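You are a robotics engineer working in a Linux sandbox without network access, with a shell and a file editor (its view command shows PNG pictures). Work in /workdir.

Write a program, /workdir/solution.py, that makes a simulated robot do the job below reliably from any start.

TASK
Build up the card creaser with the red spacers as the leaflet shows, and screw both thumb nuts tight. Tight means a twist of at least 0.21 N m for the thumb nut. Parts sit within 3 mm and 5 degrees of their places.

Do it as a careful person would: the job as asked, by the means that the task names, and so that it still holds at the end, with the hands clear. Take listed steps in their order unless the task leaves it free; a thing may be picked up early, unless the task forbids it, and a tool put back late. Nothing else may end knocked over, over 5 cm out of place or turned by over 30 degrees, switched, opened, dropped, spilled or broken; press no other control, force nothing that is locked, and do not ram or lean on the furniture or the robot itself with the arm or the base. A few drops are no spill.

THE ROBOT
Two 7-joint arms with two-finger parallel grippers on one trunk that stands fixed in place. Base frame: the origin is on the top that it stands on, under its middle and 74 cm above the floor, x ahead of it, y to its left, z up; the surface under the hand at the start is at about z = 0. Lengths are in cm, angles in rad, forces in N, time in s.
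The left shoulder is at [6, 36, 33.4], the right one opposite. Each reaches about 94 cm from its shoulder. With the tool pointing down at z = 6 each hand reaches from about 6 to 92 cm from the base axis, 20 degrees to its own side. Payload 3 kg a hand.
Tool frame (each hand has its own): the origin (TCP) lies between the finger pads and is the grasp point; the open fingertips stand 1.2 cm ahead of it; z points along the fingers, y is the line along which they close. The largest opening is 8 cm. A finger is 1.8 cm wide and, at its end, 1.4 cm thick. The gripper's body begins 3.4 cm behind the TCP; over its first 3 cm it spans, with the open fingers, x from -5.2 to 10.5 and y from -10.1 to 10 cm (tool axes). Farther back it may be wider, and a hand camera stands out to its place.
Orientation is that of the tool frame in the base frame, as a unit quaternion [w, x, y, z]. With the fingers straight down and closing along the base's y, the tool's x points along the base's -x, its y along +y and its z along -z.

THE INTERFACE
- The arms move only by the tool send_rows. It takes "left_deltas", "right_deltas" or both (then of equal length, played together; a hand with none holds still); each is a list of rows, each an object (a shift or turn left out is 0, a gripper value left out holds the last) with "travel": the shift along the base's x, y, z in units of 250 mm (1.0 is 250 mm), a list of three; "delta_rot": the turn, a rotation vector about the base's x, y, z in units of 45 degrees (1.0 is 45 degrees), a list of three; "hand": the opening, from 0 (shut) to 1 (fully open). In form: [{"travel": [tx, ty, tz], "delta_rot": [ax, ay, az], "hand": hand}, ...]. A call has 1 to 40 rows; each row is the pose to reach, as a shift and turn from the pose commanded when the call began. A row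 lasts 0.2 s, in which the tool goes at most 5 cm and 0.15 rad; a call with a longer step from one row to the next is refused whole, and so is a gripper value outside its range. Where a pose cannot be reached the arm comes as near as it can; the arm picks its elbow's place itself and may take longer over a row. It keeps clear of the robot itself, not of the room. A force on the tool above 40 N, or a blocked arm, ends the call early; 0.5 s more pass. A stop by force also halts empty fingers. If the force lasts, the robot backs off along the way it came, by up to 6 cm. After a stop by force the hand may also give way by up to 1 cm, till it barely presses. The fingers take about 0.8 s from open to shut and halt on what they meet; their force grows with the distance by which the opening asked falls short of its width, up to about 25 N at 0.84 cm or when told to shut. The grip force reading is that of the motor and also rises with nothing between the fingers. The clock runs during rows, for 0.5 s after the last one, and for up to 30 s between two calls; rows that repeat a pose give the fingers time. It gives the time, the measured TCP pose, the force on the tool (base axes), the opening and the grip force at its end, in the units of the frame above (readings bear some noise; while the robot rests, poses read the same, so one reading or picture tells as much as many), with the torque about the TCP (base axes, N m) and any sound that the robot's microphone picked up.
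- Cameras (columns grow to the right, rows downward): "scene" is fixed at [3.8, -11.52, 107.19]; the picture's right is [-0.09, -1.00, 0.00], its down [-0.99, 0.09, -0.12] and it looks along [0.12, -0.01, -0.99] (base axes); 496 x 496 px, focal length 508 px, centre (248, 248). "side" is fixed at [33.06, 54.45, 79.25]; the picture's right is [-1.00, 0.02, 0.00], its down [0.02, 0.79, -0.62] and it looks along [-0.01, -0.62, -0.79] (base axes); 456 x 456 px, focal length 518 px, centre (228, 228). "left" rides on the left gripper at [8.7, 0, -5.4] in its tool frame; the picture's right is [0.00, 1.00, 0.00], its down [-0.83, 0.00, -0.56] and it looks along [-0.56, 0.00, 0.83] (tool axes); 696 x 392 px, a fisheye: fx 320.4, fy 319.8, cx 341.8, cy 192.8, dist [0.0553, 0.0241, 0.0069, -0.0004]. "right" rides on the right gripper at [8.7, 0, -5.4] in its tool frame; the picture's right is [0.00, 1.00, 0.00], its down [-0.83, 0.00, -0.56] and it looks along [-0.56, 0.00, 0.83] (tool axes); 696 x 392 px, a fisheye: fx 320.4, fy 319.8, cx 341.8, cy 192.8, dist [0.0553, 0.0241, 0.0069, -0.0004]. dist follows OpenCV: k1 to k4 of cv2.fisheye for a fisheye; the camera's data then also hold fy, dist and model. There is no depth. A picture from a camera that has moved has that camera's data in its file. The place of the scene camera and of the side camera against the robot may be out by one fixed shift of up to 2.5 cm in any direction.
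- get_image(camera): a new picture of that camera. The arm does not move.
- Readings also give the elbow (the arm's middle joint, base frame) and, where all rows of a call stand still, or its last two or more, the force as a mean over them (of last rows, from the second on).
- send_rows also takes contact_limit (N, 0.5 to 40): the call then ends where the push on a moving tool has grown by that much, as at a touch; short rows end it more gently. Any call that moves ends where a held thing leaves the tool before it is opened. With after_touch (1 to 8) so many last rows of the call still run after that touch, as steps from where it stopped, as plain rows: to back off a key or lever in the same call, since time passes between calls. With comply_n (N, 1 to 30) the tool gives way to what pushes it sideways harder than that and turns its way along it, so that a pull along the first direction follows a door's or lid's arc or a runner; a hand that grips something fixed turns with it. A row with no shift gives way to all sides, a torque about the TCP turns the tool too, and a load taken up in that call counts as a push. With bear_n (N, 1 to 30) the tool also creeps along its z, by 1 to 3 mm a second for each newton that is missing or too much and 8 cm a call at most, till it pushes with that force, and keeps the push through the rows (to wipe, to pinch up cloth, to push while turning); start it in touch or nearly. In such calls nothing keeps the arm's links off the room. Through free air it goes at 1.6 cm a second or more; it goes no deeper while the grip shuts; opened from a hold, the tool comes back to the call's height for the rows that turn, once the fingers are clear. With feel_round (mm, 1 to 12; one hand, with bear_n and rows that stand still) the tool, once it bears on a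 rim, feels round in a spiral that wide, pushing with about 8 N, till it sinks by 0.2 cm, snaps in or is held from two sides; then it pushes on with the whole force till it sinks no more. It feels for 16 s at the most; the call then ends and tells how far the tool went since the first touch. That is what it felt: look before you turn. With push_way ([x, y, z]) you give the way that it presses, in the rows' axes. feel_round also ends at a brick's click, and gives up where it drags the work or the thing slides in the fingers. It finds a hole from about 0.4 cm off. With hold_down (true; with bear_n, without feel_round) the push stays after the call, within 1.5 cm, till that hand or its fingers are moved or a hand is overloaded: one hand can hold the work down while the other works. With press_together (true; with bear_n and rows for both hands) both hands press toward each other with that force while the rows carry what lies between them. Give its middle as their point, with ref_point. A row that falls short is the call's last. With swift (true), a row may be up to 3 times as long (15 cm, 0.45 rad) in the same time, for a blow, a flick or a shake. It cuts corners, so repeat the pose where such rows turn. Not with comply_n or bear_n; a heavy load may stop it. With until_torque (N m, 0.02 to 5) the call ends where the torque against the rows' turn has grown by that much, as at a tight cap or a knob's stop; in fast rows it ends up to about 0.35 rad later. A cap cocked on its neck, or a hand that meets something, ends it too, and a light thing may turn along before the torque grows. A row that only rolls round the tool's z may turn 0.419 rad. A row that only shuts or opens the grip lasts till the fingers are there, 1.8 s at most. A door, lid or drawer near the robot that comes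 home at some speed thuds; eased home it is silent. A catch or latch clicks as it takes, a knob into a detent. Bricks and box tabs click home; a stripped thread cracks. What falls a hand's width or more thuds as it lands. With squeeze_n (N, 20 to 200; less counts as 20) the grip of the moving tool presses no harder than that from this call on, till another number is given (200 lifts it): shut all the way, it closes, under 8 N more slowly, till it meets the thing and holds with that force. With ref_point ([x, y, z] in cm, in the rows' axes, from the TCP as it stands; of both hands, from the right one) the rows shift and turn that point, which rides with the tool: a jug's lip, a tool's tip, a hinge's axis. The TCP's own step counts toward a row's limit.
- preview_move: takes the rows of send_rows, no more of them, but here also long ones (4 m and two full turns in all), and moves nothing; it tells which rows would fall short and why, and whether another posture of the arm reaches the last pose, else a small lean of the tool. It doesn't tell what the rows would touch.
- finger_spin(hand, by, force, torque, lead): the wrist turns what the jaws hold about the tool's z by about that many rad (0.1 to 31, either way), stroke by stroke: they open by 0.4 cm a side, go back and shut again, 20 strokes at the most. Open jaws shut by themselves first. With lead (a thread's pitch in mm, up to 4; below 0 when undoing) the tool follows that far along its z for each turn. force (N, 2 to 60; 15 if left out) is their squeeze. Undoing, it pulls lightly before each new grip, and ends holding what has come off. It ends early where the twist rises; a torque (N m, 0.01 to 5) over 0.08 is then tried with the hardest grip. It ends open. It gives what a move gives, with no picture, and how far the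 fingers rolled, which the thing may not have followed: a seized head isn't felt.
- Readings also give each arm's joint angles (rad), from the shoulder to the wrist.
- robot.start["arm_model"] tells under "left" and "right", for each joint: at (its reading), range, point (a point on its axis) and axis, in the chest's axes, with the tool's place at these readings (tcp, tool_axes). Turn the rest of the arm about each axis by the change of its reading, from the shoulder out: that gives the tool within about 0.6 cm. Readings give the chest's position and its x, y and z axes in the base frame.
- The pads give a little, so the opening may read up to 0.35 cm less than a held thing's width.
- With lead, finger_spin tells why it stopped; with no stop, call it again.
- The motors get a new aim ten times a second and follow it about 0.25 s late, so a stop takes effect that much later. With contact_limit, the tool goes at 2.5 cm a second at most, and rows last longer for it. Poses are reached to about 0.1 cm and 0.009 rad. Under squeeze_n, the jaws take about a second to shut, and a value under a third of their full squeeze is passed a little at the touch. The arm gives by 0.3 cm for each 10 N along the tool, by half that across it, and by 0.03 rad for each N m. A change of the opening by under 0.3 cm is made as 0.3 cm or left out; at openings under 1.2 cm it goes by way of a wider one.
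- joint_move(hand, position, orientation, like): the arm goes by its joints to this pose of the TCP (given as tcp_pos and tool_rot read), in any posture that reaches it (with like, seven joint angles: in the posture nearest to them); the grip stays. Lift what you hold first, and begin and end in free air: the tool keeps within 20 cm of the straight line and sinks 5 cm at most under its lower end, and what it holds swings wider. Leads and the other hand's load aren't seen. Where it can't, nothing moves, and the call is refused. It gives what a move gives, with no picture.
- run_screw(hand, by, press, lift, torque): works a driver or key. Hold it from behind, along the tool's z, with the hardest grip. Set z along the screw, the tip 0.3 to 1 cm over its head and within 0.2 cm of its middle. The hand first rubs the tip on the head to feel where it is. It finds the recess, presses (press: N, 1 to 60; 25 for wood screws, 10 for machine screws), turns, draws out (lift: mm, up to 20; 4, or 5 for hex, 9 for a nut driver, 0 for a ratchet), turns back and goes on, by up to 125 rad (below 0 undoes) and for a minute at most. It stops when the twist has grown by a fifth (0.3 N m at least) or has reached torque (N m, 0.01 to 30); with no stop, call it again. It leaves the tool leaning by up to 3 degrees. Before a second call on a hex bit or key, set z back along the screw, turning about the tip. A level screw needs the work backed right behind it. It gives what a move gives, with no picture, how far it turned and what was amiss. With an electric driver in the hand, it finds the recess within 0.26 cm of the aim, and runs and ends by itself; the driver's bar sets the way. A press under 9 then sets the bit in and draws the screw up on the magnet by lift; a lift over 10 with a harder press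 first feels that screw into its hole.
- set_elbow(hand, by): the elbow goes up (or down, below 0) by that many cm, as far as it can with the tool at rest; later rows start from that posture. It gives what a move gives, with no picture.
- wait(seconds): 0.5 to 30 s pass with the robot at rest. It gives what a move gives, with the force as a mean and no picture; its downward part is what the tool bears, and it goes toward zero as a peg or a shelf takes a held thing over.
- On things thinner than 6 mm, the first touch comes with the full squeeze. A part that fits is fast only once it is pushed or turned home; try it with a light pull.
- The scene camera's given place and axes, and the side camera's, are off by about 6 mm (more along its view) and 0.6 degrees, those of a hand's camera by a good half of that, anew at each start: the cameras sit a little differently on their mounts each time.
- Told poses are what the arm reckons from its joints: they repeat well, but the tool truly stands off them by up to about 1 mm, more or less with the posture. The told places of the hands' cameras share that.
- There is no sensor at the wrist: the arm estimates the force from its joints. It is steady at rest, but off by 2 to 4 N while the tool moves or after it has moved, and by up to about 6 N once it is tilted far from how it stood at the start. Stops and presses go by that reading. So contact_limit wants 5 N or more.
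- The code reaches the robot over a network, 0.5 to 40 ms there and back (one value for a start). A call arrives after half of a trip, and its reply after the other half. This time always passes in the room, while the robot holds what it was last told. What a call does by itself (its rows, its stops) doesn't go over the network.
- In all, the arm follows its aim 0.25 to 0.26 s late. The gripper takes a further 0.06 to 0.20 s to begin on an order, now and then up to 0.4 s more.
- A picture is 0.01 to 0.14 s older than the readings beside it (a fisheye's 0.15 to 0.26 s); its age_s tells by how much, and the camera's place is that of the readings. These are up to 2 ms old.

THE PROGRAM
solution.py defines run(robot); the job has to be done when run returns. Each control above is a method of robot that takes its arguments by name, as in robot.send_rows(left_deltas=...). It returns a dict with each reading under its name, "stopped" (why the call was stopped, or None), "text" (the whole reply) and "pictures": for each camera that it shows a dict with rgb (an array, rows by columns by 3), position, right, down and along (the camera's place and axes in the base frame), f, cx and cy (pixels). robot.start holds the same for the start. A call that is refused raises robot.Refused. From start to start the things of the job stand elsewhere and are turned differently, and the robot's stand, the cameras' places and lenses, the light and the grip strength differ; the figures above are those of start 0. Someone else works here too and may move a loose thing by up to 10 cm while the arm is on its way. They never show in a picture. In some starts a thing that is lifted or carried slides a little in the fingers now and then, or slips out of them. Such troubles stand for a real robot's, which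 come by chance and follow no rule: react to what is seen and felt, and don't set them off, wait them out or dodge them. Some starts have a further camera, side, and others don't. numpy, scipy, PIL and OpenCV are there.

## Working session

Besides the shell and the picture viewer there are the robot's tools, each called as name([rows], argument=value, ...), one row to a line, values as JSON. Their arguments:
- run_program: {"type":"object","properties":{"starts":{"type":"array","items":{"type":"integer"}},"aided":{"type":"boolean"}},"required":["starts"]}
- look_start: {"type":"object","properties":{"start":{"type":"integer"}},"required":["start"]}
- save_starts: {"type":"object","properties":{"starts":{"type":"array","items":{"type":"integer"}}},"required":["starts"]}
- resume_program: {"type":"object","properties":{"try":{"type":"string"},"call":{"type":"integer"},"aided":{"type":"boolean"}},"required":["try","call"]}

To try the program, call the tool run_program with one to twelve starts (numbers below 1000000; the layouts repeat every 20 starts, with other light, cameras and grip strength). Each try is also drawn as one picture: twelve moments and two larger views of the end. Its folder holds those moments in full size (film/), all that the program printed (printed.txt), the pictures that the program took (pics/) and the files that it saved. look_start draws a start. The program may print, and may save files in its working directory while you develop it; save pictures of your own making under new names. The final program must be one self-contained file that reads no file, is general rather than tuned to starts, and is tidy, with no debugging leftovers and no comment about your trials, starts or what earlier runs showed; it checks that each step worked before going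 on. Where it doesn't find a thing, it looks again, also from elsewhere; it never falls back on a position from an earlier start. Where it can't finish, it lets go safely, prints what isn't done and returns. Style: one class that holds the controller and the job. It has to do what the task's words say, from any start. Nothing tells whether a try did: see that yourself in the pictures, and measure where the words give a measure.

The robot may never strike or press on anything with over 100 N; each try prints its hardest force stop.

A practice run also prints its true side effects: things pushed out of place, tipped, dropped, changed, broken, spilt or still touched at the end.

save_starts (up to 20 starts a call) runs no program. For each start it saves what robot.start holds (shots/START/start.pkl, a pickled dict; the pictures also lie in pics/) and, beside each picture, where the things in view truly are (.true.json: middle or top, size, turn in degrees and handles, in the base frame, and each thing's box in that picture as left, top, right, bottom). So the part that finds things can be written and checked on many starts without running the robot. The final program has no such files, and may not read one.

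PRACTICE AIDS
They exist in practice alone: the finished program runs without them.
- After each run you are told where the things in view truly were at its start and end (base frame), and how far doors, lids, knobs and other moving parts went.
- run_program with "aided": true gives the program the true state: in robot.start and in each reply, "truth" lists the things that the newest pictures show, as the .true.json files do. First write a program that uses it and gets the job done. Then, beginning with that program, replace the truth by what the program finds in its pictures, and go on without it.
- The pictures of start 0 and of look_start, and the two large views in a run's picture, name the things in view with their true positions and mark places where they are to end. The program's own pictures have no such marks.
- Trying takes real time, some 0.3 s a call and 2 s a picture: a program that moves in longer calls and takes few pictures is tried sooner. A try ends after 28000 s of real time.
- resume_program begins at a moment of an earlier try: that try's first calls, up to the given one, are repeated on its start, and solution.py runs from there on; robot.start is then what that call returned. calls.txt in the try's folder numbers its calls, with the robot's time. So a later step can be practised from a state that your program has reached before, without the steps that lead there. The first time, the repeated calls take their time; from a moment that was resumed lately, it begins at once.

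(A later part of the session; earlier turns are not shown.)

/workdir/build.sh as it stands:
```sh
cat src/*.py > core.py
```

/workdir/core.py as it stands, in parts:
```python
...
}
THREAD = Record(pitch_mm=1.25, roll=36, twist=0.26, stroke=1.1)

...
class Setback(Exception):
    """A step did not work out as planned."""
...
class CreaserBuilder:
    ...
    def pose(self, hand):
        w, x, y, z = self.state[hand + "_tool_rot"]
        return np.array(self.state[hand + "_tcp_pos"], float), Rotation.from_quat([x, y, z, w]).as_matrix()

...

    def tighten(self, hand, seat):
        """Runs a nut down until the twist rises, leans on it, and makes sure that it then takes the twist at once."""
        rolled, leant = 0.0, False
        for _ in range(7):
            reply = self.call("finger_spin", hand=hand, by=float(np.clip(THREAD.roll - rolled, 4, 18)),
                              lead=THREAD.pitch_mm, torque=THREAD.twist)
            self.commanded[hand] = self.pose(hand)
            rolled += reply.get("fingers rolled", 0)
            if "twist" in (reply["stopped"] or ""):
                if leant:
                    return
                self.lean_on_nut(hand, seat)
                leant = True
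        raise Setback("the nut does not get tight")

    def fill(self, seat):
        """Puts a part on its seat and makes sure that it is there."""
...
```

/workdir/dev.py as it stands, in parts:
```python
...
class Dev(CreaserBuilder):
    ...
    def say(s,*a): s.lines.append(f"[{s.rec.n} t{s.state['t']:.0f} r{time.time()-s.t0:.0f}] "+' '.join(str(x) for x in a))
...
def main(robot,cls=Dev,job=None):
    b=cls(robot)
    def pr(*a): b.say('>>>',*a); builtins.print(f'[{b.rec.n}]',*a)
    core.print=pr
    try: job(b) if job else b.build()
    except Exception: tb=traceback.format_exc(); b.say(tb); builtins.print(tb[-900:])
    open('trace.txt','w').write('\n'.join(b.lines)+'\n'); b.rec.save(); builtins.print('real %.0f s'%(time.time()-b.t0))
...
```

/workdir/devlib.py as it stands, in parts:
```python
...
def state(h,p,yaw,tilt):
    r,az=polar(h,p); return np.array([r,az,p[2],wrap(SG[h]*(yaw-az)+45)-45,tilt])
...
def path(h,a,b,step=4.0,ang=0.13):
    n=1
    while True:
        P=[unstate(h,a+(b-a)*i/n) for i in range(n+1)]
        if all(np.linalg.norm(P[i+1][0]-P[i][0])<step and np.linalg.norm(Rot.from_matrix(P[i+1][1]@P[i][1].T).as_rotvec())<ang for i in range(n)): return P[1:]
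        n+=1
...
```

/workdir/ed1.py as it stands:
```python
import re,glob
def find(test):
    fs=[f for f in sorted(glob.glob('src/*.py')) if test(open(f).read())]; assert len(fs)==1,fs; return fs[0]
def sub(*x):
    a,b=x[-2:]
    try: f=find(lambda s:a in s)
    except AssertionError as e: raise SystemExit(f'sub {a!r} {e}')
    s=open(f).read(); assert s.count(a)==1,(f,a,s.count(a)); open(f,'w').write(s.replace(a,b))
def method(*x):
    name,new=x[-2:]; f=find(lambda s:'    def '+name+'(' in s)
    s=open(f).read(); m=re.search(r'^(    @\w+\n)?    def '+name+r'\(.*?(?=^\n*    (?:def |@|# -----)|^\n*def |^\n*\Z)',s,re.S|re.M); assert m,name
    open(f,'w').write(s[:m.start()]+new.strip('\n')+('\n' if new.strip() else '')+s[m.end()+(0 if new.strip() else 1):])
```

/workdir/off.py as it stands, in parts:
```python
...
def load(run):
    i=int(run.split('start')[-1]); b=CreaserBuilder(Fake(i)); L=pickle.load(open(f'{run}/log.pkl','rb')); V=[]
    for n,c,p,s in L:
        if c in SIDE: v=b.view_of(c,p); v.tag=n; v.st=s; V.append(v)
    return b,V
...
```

```bash
cd /workdir; cat exp6.py; cat exp4.py | head -50; python3 - <<'E'
import glob,pickle,re
import numpy as np
for d in sorted(glob.glob('runs/0[2-4]*_start*')):
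    try: c=pickle.load(open(d+'/calls.pkl','rb'))
    except Exception as e: continue
    out=[]
    for name,args,rep,*_ in c:
        if name=='finger_spin' and isinstance(rep,dict):
            s=rep.get('stopped') or ''
            out.append(f"{rep.get('fingers rolled',0):.1f}{'T' if 'twist' in s else 'F' if 'force' in s else '-'}")
    g=[rep.get(h+'_grip_force') for name,args,rep,*_ in c if name=='send_rows' and isinstance(rep,dict) for h in ('left','right') if rep.get(h+'_grip_force',0)>15 and 2.5<rep.get(h+'_opening')<2.9]
    if out: print(d, round(float(np.median(g)),1) if g else None, ' '.join(out))
E
```

```text
from dev import *
def job(b,h='left'):
    P,A=b.pose(h); b.say('at',P,A.round(3).tolist(),b.state[h+'_force'],b.joints(h),b.opening(h))
    def nut():
        r=b.robot.get_image(camera=h); T=[t for t in r['truth'] if 'nut' in t['name'] or 'bridge' in t['name']]; return [(t['centre'],t['yaw'],t.get('tilt')) for t in T]
    b.say(nut())
    for dx,dy in[(0,0),(0,.08),(0,.16),(.08,.08),(-.08,.08)]:
        Q=P+[dx,dy,0]
        b.swing_to(h,b.joints(h),Q-[0,0,1],A)
        s=b.move(h,np.r_[Q[:2],14.6],step=.13,contact_limit=9); b.say('low',dx,dy,b.pose(h)[0],b.state[h+'_force'],nut()[-3:])
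        rows=[{"delta_rot":[0,0,-k/8]} for k in range(1,9)]
        r=b.call("send_rows",**{h+"_deltas":rows},bear_n=4); b.commanded[h]=b.pose(h); b.say('turned',b.pose(h)[0],b.state[h+'_force'],b.state[h+'_torque'],nut()[-3:])
        s=b.move(h,b.pose(h)[0]+.6*UP,step=.06,contact_limit=7); b.say('pull',s,b.pose(h)[0],b.state[h+'_force'])
        if s: break
        b.move(h,Q-[0,0,.5],step=.5,contact_limit=15)
from dev import *
import builtins
def job(b,h='left'):
    L=pickle.load(open('/workdir/runs/023_start48/log.pkl','rb')); vars(b).update(pickle.loads([x for x in L if x[3]['call']<599][-1][3]['info']['snap'])); b.held=None; b.commanded={k:b.pose(k) for k in SIDE}
    seat=b.seats[-1]; C=seat.centre
    def nut():
        r=b.robot.get_image(camera=h); t=min((t for t in r['truth'] if 'nut' in t['name']),key=lambda t:np.linalg.norm(np.array(t['centre'])-C)); return float(t['yaw'])
    def yaw(): return float(np.degrees(b.heading(b.pose(h)[1][:,0])))
    call=b.call
    def spy(control,**k):
        r=call(control,**k)
        if control=='finger_spin' or 'contact_limit' in k: b.say('   after',control,'nut',nut(),b.pose(h)[0],b.state[h+'_force'],b.joints(h)[[2,6]])
        return r
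    b.call=spy; b.tighten(h,seat); b.call=call; end=nut(); data=[]
    P=C+b.aim(h,seat)+.7*UP; A=b.fitting_axes(h)
    b.move(h,P,A); b.set_jaws(h,0)
    for rep in range(4):
        for k in range(12):
            b.move(h,P,b.turn(UP,.12)@b.commanded[h][1]); data.append((rep,-1,yaw(),b.state[h+'_torque'][2],nut()))
            if data[-1][-1]>end+32: break
        b.set_jaws(h,3.8); b.move(h,P,b.turn(UP,.4+.13*rep)@A); b.set_jaws(h,0)
        for k in range(100):
            b.move(h,P,b.turn(UP,-.009)@b.commanded[h][1]); data.append((rep,1,yaw(),b.state[h+'_torque'][2],nut() if k%5==0 or k==99 else np.nan))
    b.set_jaws(h,3.8); pickle.dump((end,data),open('curve.pkl','wb'))
runs/020_start1 24.0 17.8- 14.9T 0.0T 3.0- 17.8- 14.9T 0.0T 3.0-
runs/020_start16 28.1 18.0- 14.9T 6.0- 6.0- 1.1T 5.1T 3.0- 18.0- 8.4- 9.6- 2.7T 3.3T 3.0-
runs/020_start5 40.0 18.0- 14.5T 0.0T 3.0- 18.0- 14.7T 0.0T 3.0-
runs/020_start9 32.9 18.0- 14.9T 2.0T 3.0-
runs/023_start40 25.0 17.8- 14.2T 2.8T 1.8F 17.8- 14.0T 0.0T 3.0-
runs/023_start42 33.0 17.8- 15.5- 5.3T 3.4T 3.0- 17.8- 14.0T 3.0T 3.0-
runs/023_start46 30.9 17.1- 14.9T 0.0T 3.0- 18.0- 14.9T 6.0- 6.0- 1.2T 0.5T 3.0-
runs/023_start47 34.0 17.8- 14.2T 0.4T 3.0- 17.8- 14.0T 0.0T 3.0-
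runs/023_start48 23.9 18.0- 14.0T 0.0T 3.0- 18.0- 14.0T 6.0- 6.0- 6.0- 0.4T 6.0- 2.4T
runs/023_start51 26.0 17.1- 14.9T 0.0T 3.0- 18.0- 14.0T 0.8T 3.0-
runs/023_start53 39.0 16.9- 15.7- 5.1T 6.0- 2.3T 0.0T 3.0- 16.9- 14.9T 1.5T 3.0-
runs/023_start55 44.0 17.1- 16.5- 0.7T 6.0- 6.0- 3.0T 3.4T 3.0- 18.0- 14.9- 2.7T 4.8T 3.0-
runs/024_start48 23.9 13.6T
runs/025_start48 24.0 14.1T 1.4T
runs/032_start60 20.0 17.8- 14.2T 0.0T 17.8- 14.0T 0.0T
runs/032_start67 38.0 17.1- 14.9T 0.0T 17.8- 14.9T 1.2T
runs/032_start70 36.0 16.9- 14.9T 0.2T 18.0- 14.1T 0.0T
runs/032_start71 29.0 17.1- 15.7- 0.0T 0.0T 18.0- 14.0T 2.3T
runs/032_start75 45.0 17.1- 15.5T 0.0T 18.0- 13.5T 0.3T
runs/032_start77 44.9 17.1- 14.9T 1.5T 17.8- 14.4T 0.0T
runs/032_start78 24.0 18.0- 14.1T 0.0T 18.0- 13.6T 0.0T
runs/032_start79 39.0 16.9- 14.9T 0.0T 17.8- 14.0T 2.2T
runs/034_start80 41.0 17.8- 14.2T 4.0- 0.0T 17.8- 14.0T 3.5T
runs/034_start82 38.9 17.8- 14.2T 0.4T 17.8- 14.0T 0.0T
runs/034_start87 35.9 17.8- 14.5T 2.0T 17.8- 14.4T 1.4T
runs/034_start90 29.0 17.1- 14.7T 0.3T 18.0- 14.0T 2.8T
runs/034_start91 44.0 17.1- 14.9T 0.4T 18.0- 14.0T 1.1T
runs/034_start94 42.0 18.0- 13.6T 2.8T 18.0- 14.1T 0.0T
runs/034_start95 39.0 17.1- 14.9T 0.0T 18.0- 14.0T 4.1- 0.3T
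runs/034_start97 44.1 17.1- 14.9T 0.4T 17.8- 14.4T 1.1T
runs/034_start98 42.0 18.0- 13.6T 3.2T 18.0- 14.1T 0.0T
runs/034_start99 35.0 16.9- 14.9T 0.0T 17.8- 14.4T 0.0T
runs/035_start106 24.0 17.1- 14.9T 1.6T 18.0- 14.0T 0.0T
runs/035_start107 31.0 17.8- 15.5- 4.0- 2.4T 0.7T 17.8- 15.1T 4.0- 3.0T
runs/035_start113 29.0 16.9- 14.9T 0.0T 17.8- 14.0T 0.3T
runs/035_start117 42.0 17.1- 14.9T 4.0- 0.0T 17.8- 14.0T 0.0T
runs/035_start133 39.0 17.1- 14.7T 0.0T 18.0- 14.0T 2.8T
runs/035_start137 22.0 17.1- 14.9T 0.0T 17.8- 14.4T 0.4T
runs/035_start86 25.1 17.1- 14.9T 0.0T 18.0- 14.0T 0.0T
runs/035_start93 30.9 17.1- 14.7T 0.0T 17.8- 14.0T 0.3T
runs/040_start154 21.0 18.0- 14.0T 0.0T 18.0- 14.1T 0.3T
runs/041_start143 34.0 17.1- 14.7T 0.0T 17.8- 14.0T 0.4T
runs/041_start144 36.0 18.0- 14.1T 3.8T 18.0- 14.9T 4.0- 0.3T
runs/041_start145 25.1 17.1- 14.9T 0.0T 17.8- 14.1T 0.3T
runs/041_start146 29.0 17.1- 14.9T 0.3T 18.0- 14.9- 0.0T 4.0- 0.0T
runs/041_start149 23.2 17.1- 15.2T 0.0T 17.8- 14.0T 1.9T
runs/041_start152 36.0 17.8- 14.2T 1.1F 0.3T 18.0- 14.0T 0.0T
runs/041_start156 22.9 17.8- 14.2T 0.0T 17.8- 14.3T 0.0T
runs/041_start157 27.9 17.1- 14.9T 4.0- 4.0- 0.0T 17.8- 14.4T 4.0- 0.5T
runs/041_start160 27.0 17.8- 14.2T 2.6T 17.8- 14.0T 0.3T
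runs/041_start167 30.0 17.8- 13.8T 4.4- 1.0T 17.8- 14.5T 4.0- 0.2T
runs/041_start173 30.0 16.9- 15.7- 4.0- 4.0- 1.8T 4.0- 1.5T 17.8- 14.0T 0.0T
runs/041_start174 38.0 18.0- 14.0T 3.5T 18.0- 14.1T 0.6T
```

```bash
cd /workdir; ls runs/*/curve.pkl; python3 - <<'E'
import pickle,glob,numpy as np
for f in glob.glob('runs/*/curve.pkl'):
    end,data=pickle.load(open(f,'rb')); D=np.array(data,float)
    print(f,'end',end)
    for rep in range(4):
        d=D[(D[:,0]==rep)&(D[:,1]==-1)]
        print(' undo',[(round(a,0),round(b,2),round(c,1)) for _,_,a,b,c in d])
        d=D[(D[:,0]==rep)&(D[:,1]==1)]
        print(' do  ',[(round(d[k,2]),round(float(d[max(0,k-2):k+3,3].mean()),2),round(d[k,4],1)) for k in range(0,100,5)])
E
```

```text
runs/025_start48/curve.pkl
runs/025_start48/curve.pkl end -106.0
 undo [(np.float64(96.0), np.float64(-0.25), np.float64(-100.0)), (np.float64(103.0), np.float64(0.03), np.float64(-93.0)), (np.float64(110.0), np.float64(-0.18), np.float64(-86.0)), (np.float64(117.0), np.float64(-0.23), np.float64(-79.0)), (np.float64(124.0), np.float64(-0.16), np.float64(-73.0))]
 do   [(112, -0.04, np.float64(-73.0)), (110, 0.0, np.float64(-75.0)), (107, -0.02, np.float64(-78.0)), (105, 0.01, np.float64(-80.0)), (102, 0.03, np.float64(-83.0)), (99, 0.04, np.float64(-86.0)), (97, 0.04, np.float64(-88.0)), (94, 0.04, np.float64(-91.0)), (92, 0.0, np.float64(-93.0)), (89, 0.02, np.float64(-95.0)), (87, 0.04, np.float64(-97.0)), (84, 0.03, np.float64(-97.0)), (81, 0.04, np.float64(-97.0)), (79, -0.02, np.float64(-98.0)), (76, -0.07, np.float64(-98.0)), (73, -0.13, np.float64(-98.0)), (71, -0.19, np.float64(-98.0)), (68, -0.07, np.float64(-98.0)), (66, 0.01, np.float64(-99.0)), (63, 0.13, np.float64(-101.0))]
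 undo [(np.float64(67.0), np.float64(-0.32), np.float64(-98.0)), (np.float64(74.0), np.float64(-0.13), np.float64(-91.0)), (np.float64(81.0), np.float64(-0.06), np.float64(-84.0)), (np.float64(88.0), np.float64(-0.08), np.float64(-77.0)), (np.float64(95.0), np.float64(0.03), np.float64(-70.0))]
 do   [(119, -0.02, np.float64(-71.0)), (117, -0.03, np.float64(-74.0)), (114, -0.1, np.float64(-76.0)), (112, -0.0, np.float64(-79.0)), (109, -0.05, np.float64(-82.0)), (107, -0.08, np.float64(-84.0)), (104, 0.0, np.float64(-87.0)), (101, 0.03, np.float64(-90.0)), (99, 0.1, np.float64(-92.0)), (96, 0.04, np.float64(-95.0)), (93, 0.02, np.float64(-97.0)), (91, -0.01, np.float64(-100.0)), (89, -0.0, np.float64(-101.0)), (86, 0.01, np.float64(-101.0)), (83, -0.04, np.float64(-102.0)), (80, -0.05, np.float64(-102.0)), (78, 0.04, np.float64(-102.0)), (75, -0.01, np.float64(-102.0)), (73, -0.02, np.float64(-102.0)), (70, -0.05, np.float64(-102.0))]
 undo [(np.float64(74.0), np.float64(-0.2), np.float64(-102.0)), (np.float64(81.0), np.float64(-0.26), np.float64(-102.0)), (np.float64(88.0), np.float64(-0.18), np.float64(-102.0)), (np.float64(95.0), np.float64(-0.29), np.float64(-101.0)), (np.float64(102.0), np.float64(-0.15), np.float64(-93.0)), (np.float64(109.0), np.float64(-0.17), np.float64(-87.0)), (np.float64(116.0), np.float64(-0.18), np.float64(-80.0)), (np.float64(123.0), np.float64(-0.15), np.float64(-72.0))]
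 do   [(126, 0.0, np.float64(-73.0)), (124, 0.04, np.float64(-75.0)), (121, -0.0, np.float64(-77.0)), (119, -0.05, np.float64(-78.0)), (116, -0.01, np.float64(-81.0)), (114, 0.07, np.float64(-83.0)), (111, 0.13, np.float64(-86.0)), (108, 0.21, np.float64(-88.0)), (106, 0.14, np.float64(-90.0)), (103, 0.23, np.float64(-93.0)), (101, 0.25, np.float64(-95.0)), (98, 0.3, np.float64(-97.0)), (95, 0.25, np.float64(-99.0)), (93, 0.3, np.float64(-101.0)), (91, 0.31, np.float64(-103.0)), (88, 0.27, np.float64(-104.0)), (85, 0.29, np.float64(-105.0)), (82, 0.27, np.float64(-105.0)), (80, 0.16, np.float64(-105.0)), (77, 0.1, np.float64(-105.0))]
 undo [(np.float64(81.0), np.float64(-0.1), np.float64(-105.0)), (np.float64(89.0), np.float64(-0.18), np.float64(-105.0)), (np.float64(95.0), np.float64(-0.12), np.float64(-104.0)), (np.float64(102.0), np.float64(-0.06), np.float64(-104.0)), (np.float64(109.0), np.float64(-0.08), np.float64(-104.0)), (np.float64(116.0), np.float64(-0.04), np.float64(-104.0)), (np.float64(122.0), np.float64(-0.34), np.float64(-104.0)), (np.float64(130.0), np.float64(-0.44), np.float64(-97.0)), (np.float64(137.0), np.float64(-0.39), np.float64(-90.0)), (np.float64(144.0), np.float64(-0.14), np.float64(-83.0)), (np.float64(150.0), np.float64(-0.06), np.float64(-76.0)), (np.float64(157.0), np.float64(-0.09), np.float64(-69.0))]
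 do   [(134, -0.12, np.float64(-69.0)), (131, -0.12, np.float64(-71.0)), (128, -0.14, np.float64(-74.0)), (126, -0.16, np.float64(-76.0)), (123, -0.11, np.float64(-78.0)), (120, -0.08, np.float64(-80.0)), (118, -0.11, np.float64(-81.0)), (115, -0.16, np.float64(-82.0)), (113, -0.2, np.float64(-84.0)), (110, -0.13, np.float64(-87.0)), (108, -0.08, np.float64(-89.0)), (105, -0.06, np.float64(-91.0)), (103, 0.02, np.float64(-93.0)), (100, 0.06, np.float64(-96.0)), (97, 0.12, np.float64(-98.0)), (95, 0.18, np.float64(-100.0)), (92, 0.2, np.float64(-102.0)), (90, 0.32, np.float64(-103.0)), (87, 0.26, np.float64(-104.0)), (84, 0.18, np.float64(-105.0))]
```

```bash
cd /workdir; cat > exp13.py <<'E'
import numpy as np
def run(robot):
    h = "right"
    def nut():
        r = robot.get_image(camera=h)
        t = min((t for t in r["truth"] if "nut" in t["name"]), key=lambda t: np.linalg.norm(np.array(t["centre"]) - [23.5, 9.85, 13.8]))
        return t["yaw"], t["centre"]
    def spin(by, **k):
        r = robot.finger_spin(hand=h, by=by, **k)
        print(by, k, "->", r[h+"_tcp_pos"], r.get("fingers rolled"), r.get("strokes"), (r["stopped"] or "-")[:60], nut())
    print("start", nut(), robot.start[h+"_grip_force"])
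    spin(18., lead=1.25, torque=0.26)
    spin(14., lead=1.25, torque=0.26)
    spin(0.5, lead=1.25, torque=0.26)
    spin(0.5, lead=1.25, torque=0.26)
    for force in (15, 15, 30, 30, 30, 45, 45, 60, 60, 60):
        spin(3., lead=1.25, torque=0.26, force=force)
    for rep in range(2):
        spin(-0.9, force=60)
        for torque in (0.05, 0.1, 0.15, 0.21, 0.26, 0.32, 0.4):
            spin(1.5, torque=torque, force=40)
E
cp exp13.py solution.py
```

```text
(no output)
```

resume_program(try="runs/042_start183", call=725, aided=true)

```text
start 183: the program ran to its end; ended at 1600 s after 61 calls; force stops 0; side effects: none; picture: runs/044_start183/film.png
truly, at the start (base frame, cm): steel collar middle [41.3, 19.4, 0.6], turned -127.0 degrees; creasing wheel middle [27.6, 32.1, 0.8], turned 101.0 degrees; long spacer middle [36.0, 33.4, 2.4], turned -144.0 degrees; creasing wheel middle [7.7, 13.4, 0.8], turned 117.0 degrees; steel collar middle [30.7, 15.4, 0.6], turned 135.0 degrees; steel collar middle [12.9, 6.1, 0.6], turned -104.0 degrees; rubber roller middle [41.7, -9.9, 0.8], turned -161.0 degrees; long spacer middle [31.6, -24.6, 2.4], turned -59.0 degrees; rubber roller middle [42.8, -22.6, 0.8], turned -51.0 degrees; steel collar middle [32.1, -11.8, 0.6], turned 39.0 degrees; shaft bridge middle [42.1, 1.7, 0.5], turned -63.0 degrees; thumb nut middle [28.6, -1.9, 0.9], turned -93.0 degrees; thumb nut middle [31.5, 23.9, 0.9], turned 13.0 degrees; creaser leaflet middle [58.7, 12.9, 13.3], turned -92.0 degrees; short spacer middle [25.0, 39.0, 1.6], turned -90.0 degrees
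truly, at the end (base frame, cm): steel collar middle [23.5, 9.9, 11.2], turned -74.0 degrees; creasing wheel middle [23.5, 9.9, 9.8], turned 162.0 degrees; long spacer middle [23.5, 4.1, 6.6], turned -104.0 degrees; creasing wheel middle [23.5, 9.8, 3.4], turned -108.0 degrees; steel collar middle [23.5, 4.2, 11.2], turned -105.0 degrees; rubber roller middle [23.5, 4.2, 3.4], turned -131.0 degrees; long spacer middle [23.5, 9.9, 6.6], turned -29.0 degrees; rubber roller middle [23.5, 4.1, 9.8], turned -51.0 degrees; shaft bridge middle [23.5, 7.1, 12.4], turned -90.0 degrees; thumb nut middle [28.6, -1.9, 0.9], turned -93.0 degrees; thumb nut middle [23.5, 9.9, 13.8], turned -96.0 degrees; short spacer middle [25.0, 39.0, 1.6], turned -90.0 degrees; creaser leaflet middle [58.7, 12.9, 13.3], turned -92.0 degrees; short spacer middle [25.0, -25.0, 1.6], turned -90.0 degrees
, 'torque': 0.26, 'force': 60} -> [23.46, 10.13, 14.43] 0.017 2 the twist at the wrist rose to the torque asked for (-95.0, [23.5, 9.9, 13.8])
3.0 {'lead': 1.25, 'torque': 0.26, 'force': 60} -> [23.46, 10.17, 14.42] 0.0 2 the twist at the wrist rose to the torque asked for (-95.0, [23.5, 9.9, 13.8])
-0.9 {'force': 60} -> [23.41, 10.21, 14.42] -0.122 2 it turns too hard, or the strokes slip, at about 0.59 N m (-89.0, [23.5, 9.9, 13.8])
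1.5 {'torque': 0.05, 'force': 40} -> [23.42, 10.22, 14.41] 0.0 2 the twist at the wrist rose to the torque asked for (-90.0, [23.5, 9.9, 13.8])
1.5 {'torque': 0.1, 'force': 40} -> [23.41, 10.23, 14.39] 0.0 2 the twist at the wrist rose to the torque asked for (-91.0, [23.5, 9.9, 13.8])
1.5 {'torque': 0.15, 'force': 40} -> [23.41, 10.24, 14.38] 0.0 2 the twist at the wrist rose to the torque asked for (-91.0, [23.5, 9.9, 13.8])
1.5 {'torque': 0.21, 'force': 40} -> [23.42, 10.24, 14.37] 0.017 2 the twist at the wrist rose to the torque asked for (-92.0, [23.5, 9.9, 13.8])
1.5 {'torque': 0.26, 'force': 40} -> [23.4, 10.26, 14.36] 0.0 2 the twist at the wrist rose to the torque asked for (-93.0, [23.5, 9.9, 13.8])
1.5 {'torque': 0.32, 'force': 40} -> [23.42, 10.28, 14.35] 0.017 2 the twist at the wrist rose to the torque asked for (-94.0, [23.5, 9.9, 13.8])
1.5 {'torque': 0.4, 'force': 40} -> [24.2, 10.12, 14.38] 1.501 3 - (-95.0, [23.5, 9.9, 13.8])
-0.9 {'force': 60} -> [24.13, 10.0, 14.38] -0.017 2 it turns too hard, or the strokes slip, at about 0.42 N m (-95.0, [23.5, 9.9, 13.8])
1.5 {'torque': 0.05, 'force': 40} -> [24.14, 9.95, 14.37] 0.017 2 the twist at the wrist rose to the torque asked for (-95.0, [23.5, 9.9, 13.8])
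1.5 {'torque': 0.1, 'force': 40} -> [24.11, 9.96, 14.35] 0.0 2 the twist at the wrist rose to the torque asked for (-94.0, [23.5, 9.9, 13.8])
1.5 {'torque': 0.15, 'force': 40} -> [24.11, 9.96, 14.34] 0.017 2 the twist at the wrist rose to the torque asked for (-95.0, [23.5, 9.9, 13.8])
1.5 {'torque': 0.21, 'force': 40} -> [24.12, 9.96, 14.34] 0.0 2 the twist at the wrist rose to the torque asked for (-95.0, [23.5, 9.9, 13.8])
1.5 {'torque': 0.26, 'force': 40} -> [24.16, 9.93, 14.34] 0.017 2 the twist at the wrist rose to the torque asked for (-95.0, [23.5, 9.9, 13.8])
1.5 {'torque': 0.32, 'force': 40} -> [24.77, 9.86, 14.37] 1.501 3 - (-96.0, [23.5, 9.9, 13.8])
1.5 {'torque': 0.4, 'force': 40} -> [25.8, 9.86, 14.47] 0.471 2 it turns too hard, or the strokes slip, at about 0.15 N m (-96.0, [23.5, 9.9, 13.8])
```

```bash
cd /workdir; cp final2.py solution.py
```

```text
(no output)
```

```bash
cd /workdir; cat runs/044_start183/printed.txt | cut -c1-220
```

```text
start (-49.0, [23.5, 9.9, 14.5]) 27.1
18.0 {'lead': 1.25, 'torque': 0.26} -> [23.48, 9.85, 14.9] 17.104 6 - (50.0, [23.5, 9.8, 14.1])
14.0 {'lead': 1.25, 'torque': 0.26} -> [23.53, 9.85, 14.65] 13.998 6 - (-32.0, [23.5, 9.8, 13.8])
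0.5 {'lead': 1.25, 'torque': 0.26} -> [23.53, 9.85, 14.64] 0.506 1 - (-61.0, [23.5, 9.9, 13.8])
0.5 {'lead': 1.25, 'torque': 0.26} -> [23.56, 9.84, 14.62] 0.506 1 - (-80.0, [23.5, 9.9, 13.8])
3.0 {'lead': 1.25, 'torque': 0.26, 'force': 15} -> [23.48, 9.87, 14.59] 0.035 2 the twist at the wrist rose to the torque asked for (-86.0, [23.5, 9.9, 13.8])
3.0 {'lead': 1.25, 'torque': 0.26, 'force': 15} -> [23.44, 9.77, 14.54] 3.002 4 - (-89.0, [23.5, 9.9, 13.8])
3.0 {'lead': 1.25, 'torque': 0.26, 'force': 30} -> [23.5, 9.88, 14.51] 0.035 2 the twist at the wrist rose to the torque asked for (-91.0, [23.5, 9.9, 13.8])
3.0 {'lead': 1.25, 'torque': 0.26, 'force': 30} -> [23.49, 9.92, 14.49] 0.017 2 the twist at the wrist rose to the torque asked for (-92.0, [23.5, 9.9, 13.8])
3.0 {'lead': 1.25, 'torque': 0.26, 'force': 30} -> [23.49, 9.95, 14.49] 0.035 2 the twist at the wrist rose to the torque asked for (-94.0, [23.5, 9.9, 13.8])
3.0 {'lead': 1.25, 'torque': 0.26, 'force': 45} -> [23.48, 10.03, 14.47] 0.017 2 the twist at the wrist rose to the torque asked for (-94.0, [23.5, 9.9, 13.8])
3.0 {'lead': 1.25, 'torque': 0.26, 'force': 45} -> [23.47, 10.05, 14.45] 0.0 2 the twist at the wrist rose to the torque asked for (-95.0, [23.5, 9.9, 13.8])
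3.0 {'lead': 1.25, 'torque': 0.26, 'force': 60} -> [23.48, 10.08, 14.45] 0.017 2 the twist at the wrist rose to the torque asked for (-95.0, [23.5, 9.9, 13.8])
3.0 {'lead': 1.25, 'torque': 0.26, 'force': 60} -> [23.46, 10.13, 14.43] 0.017 2 the twist at the wrist rose to the torque asked for (-95.0, [23.5, 9.9, 13.8])
3.0 {'lead': 1.25, 'torque': 0.26, 'force': 60} -> [23.46, 10.17, 14.42] 0.0 2 the twist at the wrist rose to the torque asked for (-95.0, [23.5, 9.9, 13.8])
-0.9 {'force': 60} -> [23.41, 10.21, 14.42] -0.122 2 it turns too hard, or the strokes slip, at about 0.59 N m (-89.0, [23.5, 9.9, 13.8])
1.5 {'torque': 0.05, 'force': 40} -> [23.42, 10.22, 14.41] 0.0 2 the twist at the wrist rose to the torque asked for (-90.0, [23.5, 9.9, 13.8])
1.5 {'torque': 0.1, 'force': 40} -> [23.41, 10.23, 14.39] 0.0 2 the twist at the wrist rose to the torque asked for (-91.0, [23.5, 9.9, 13.8])
1.5 {'torque': 0.15, 'force': 40} -> [23.41, 10.24, 14.38] 0.0 2 the twist at the wrist rose to the torque asked for (-91.0, [23.5, 9.9, 13.8])
1.5 {'torque': 0.21, 'force': 40} -> [23.42, 10.24, 14.37] 0.017 2 the twist at the wrist rose to the torque asked for (-92.0, [23.5, 9.9, 13.8])
1.5 {'torque': 0.26, 'force': 40} -> [23.4, 10.26, 14.36] 0.0 2 the twist at the wrist rose to the torque asked for (-93.0, [23.5, 9.9, 13.8])
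1.5 {'torque': 0.32, 'force': 40} -> [23.42, 10.28, 14.35] 0.017 2 the twist at the wrist rose to the torque asked for (-94.0, [23.5, 9.9, 13.8])
1.5 {'torque': 0.4, 'force': 40} -> [24.2, 10.12, 14.38] 1.501 3 - (-95.0, [23.5, 9.9, 13.8])
-0.9 {'force': 60} -> [24.13, 10.0, 14.38] -0.017 2 it turns too hard, or the strokes slip, at about 0.42 N m (-95.0, [23.5, 9.9, 13.8])
1.5 {'torque': 0.05, 'force': 40} -> [24.14, 9.95, 14.37] 0.017 2 the twist at the wrist rose to the torque asked for (-95.0, [23.5, 9.9, 13.8])
1.5 {'torque': 0.1, 'force': 40} -> [24.11, 9.96, 14.35] 0.0 2 the twist at the wrist rose to the torque asked for (-94.0, [23.5, 9.9, 13.8])
1.5 {'torque': 0.15, 'force': 40} -> [24.11, 9.96, 14.34] 0.017 2 the twist at the wrist rose to the torque asked for (-95.0, [23.5, 9.9, 13.8])
1.5 {'torque': 0.21, 'force': 40} -> [24.12, 9.96, 14.34] 0.0 2 the twist at the wrist rose to the torque asked for (-95.0, [23.5, 9.9, 13.8])
1.5 {'torque': 0.26, 'force': 40} -> [24.16, 9.93, 14.34] 0.017 2 the twist at the wrist rose to the torque asked for (-95.0, [23.5, 9.9, 13.8])
1.5 {'torque': 0.32, 'force': 40} -> [24.77, 9.86, 14.37] 1.501 3 - (-96.0, [23.5, 9.9, 13.8])
1.5 {'torque': 0.4, 'force': 40} -> [25.8, 9.86, 14.47] 0.471 2 it turns too hard, or the strokes slip, at about 0.15 N m (-96.0, [23.5, 9.9, 13.8])
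```

```bash
cd /workdir; cat > ed29.py <<'E'
from ed1 import *
sub('THREAD = Record(pitch_mm=1.25, roll=36, twist=0.26, stroke=1.1)','THREAD = Record(pitch_mm=1.25, roll=36, twist=0.26, squeeze=30, stroke=1.1)')
method('tighten','''    def tighten(self, hand, seat):
        """Runs a nut down to the end of its thread, leans on it, and makes sure that it then takes the twist."""
        rolled, leant = 0.0, False
        for _ in range(9):
            reply = self.call("finger_spin", hand=hand, by=float(np.clip(THREAD.roll - rolled, 3, 18)),
                              lead=THREAD.pitch_mm, torque=THREAD.twist, force=THREAD.squeeze)
            self.commanded[hand] = self.pose(hand)
            rolled += reply.get("fingers rolled", 0)
            stiff = "twist" in (reply["stopped"] or "")
            if stiff and leant:
                return
            if stiff or rolled > THREAD.roll - 1:
                self.lean_on_nut(hand, seat)
                leant = True
        raise Setback("the nut does not get tight")
''')
E
python3 ed29.py; sh build.sh; diff core.py final2.py
cat > exp14.py <<'E'
import sys; sys.path.insert(0,'/workdir')
import dev
from dev import *
class Spy(Dev):
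    def nut(s,h,seat):
        r=s.rec.robot.get_image(camera=h) if hasattr(s.rec,'robot') else s.raw.get_image(camera=h)
        T=[t for t in r.get('truth',[]) if 'nut' in t['name']]
        if not T: return None
        return min(T,key=lambda t:np.linalg.norm(np.array(t['centre'])-seat.centre))['yaw']
    def __init__(s,robot): s.raw=robot; s.seat=None; super().__init__(robot)
    def call(s,control,**k):
        r=super().call(control,**k)
        if control=='finger_spin' and s.seat is not None:
            st=r.get('stopped') or ''
            s.story.append(f"{r.get('fingers rolled',0):.1f}{'T' if 'twist' in st else 'F' if 'force' in st else '-' if not st else '?'}({s.nut(k['hand'],s.seat)})")
        return r
    def lean_on_nut(s,h,seat):
        super().lean_on_nut(h,seat); s.story.append(f"lean({s.nut(h,seat)})")
    def tighten(s,h,seat):
        s.seat=seat; s.story=[f"grip {s.state[h+'_grip_force']} from({s.nut(h,seat)})"]
        try: super().tighten(h,seat)
        finally: s.say('STORY',' '.join(s.story)); print(' '.join(s.story)); s.seat=None
def run(robot): dev.main(robot,Spy)
E
cat rec.py | head -30; cp exp14.py solution.py
```

```text
38c38
< THREAD = Record(pitch_mm=1.25, roll=36, twist=0.26, squeeze=30, stroke=1.1)
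---
> THREAD = Record(pitch_mm=1.25, roll=36, twist=0.26, stroke=1.1)
1391c1391
<         """Runs a nut down to the end of its thread, leans on it, and makes sure that it then takes the twist."""
---
>         """Runs a nut down until the twist rises, leans on it, and makes sure that it then takes the twist at once."""
1393,1395c1393,1395
<         for _ in range(9):
<             reply = self.call("finger_spin", hand=hand, by=float(np.clip(THREAD.roll - rolled, 3, 18)),
<                               lead=THREAD.pitch_mm, torque=THREAD.twist, force=THREAD.squeeze)
---
>         for _ in range(7):
>             reply = self.call("finger_spin", hand=hand, by=float(np.clip(THREAD.roll - rolled, 4, 18)),
>                               lead=THREAD.pitch_mm, torque=THREAD.twist)
1398,1401c1398,1400
<             stiff = "twist" in (reply["stopped"] or "")
<             if stiff and leant:
<                 return
<             if stiff or rolled > THREAD.roll - 1:
---
>             if "twist" in (reply["stopped"] or ""):
>                 if leant:
>                     return
import pickle, time, numpy as np
class Rec:
    "robot proxy that logs pictures and calls"
    def __init__(s,robot): s.r=robot; s.start=robot.start; s.Refused=robot.Refused; s.log=[]; s.calls=[]; s.tag=''; s.st=dict(robot.start); s.n=0; s.info=None
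    def __getattr__(s,name):
        f=getattr(s.r,name)
        def g(**kw):
            t=time.time(); s.n+=1
            try: r=f(**kw)
            except s.Refused as e: s.calls.append((name,kw,{'refused':str(e)},time.time()-t)); raise
            s.st.update(r); lite={k:v for k,v in s.st.items() if k not in('pictures','arm_model')}
            s.calls.append((name,kw,{k:v for k,v in r.items() if k not in('pictures','truth')},time.time()-t))
            if name=='get_image': s.log.append((s.tag,kw['camera'],r['pictures'][kw['camera']],{**lite,'call':s.n,'info':s.info() if s.info else None}))
            return r
        return g
    def save(s): pickle.dump(s.log,open('log.pkl','wb')); pickle.dump(s.calls,open('calls.pkl','wb'))
```

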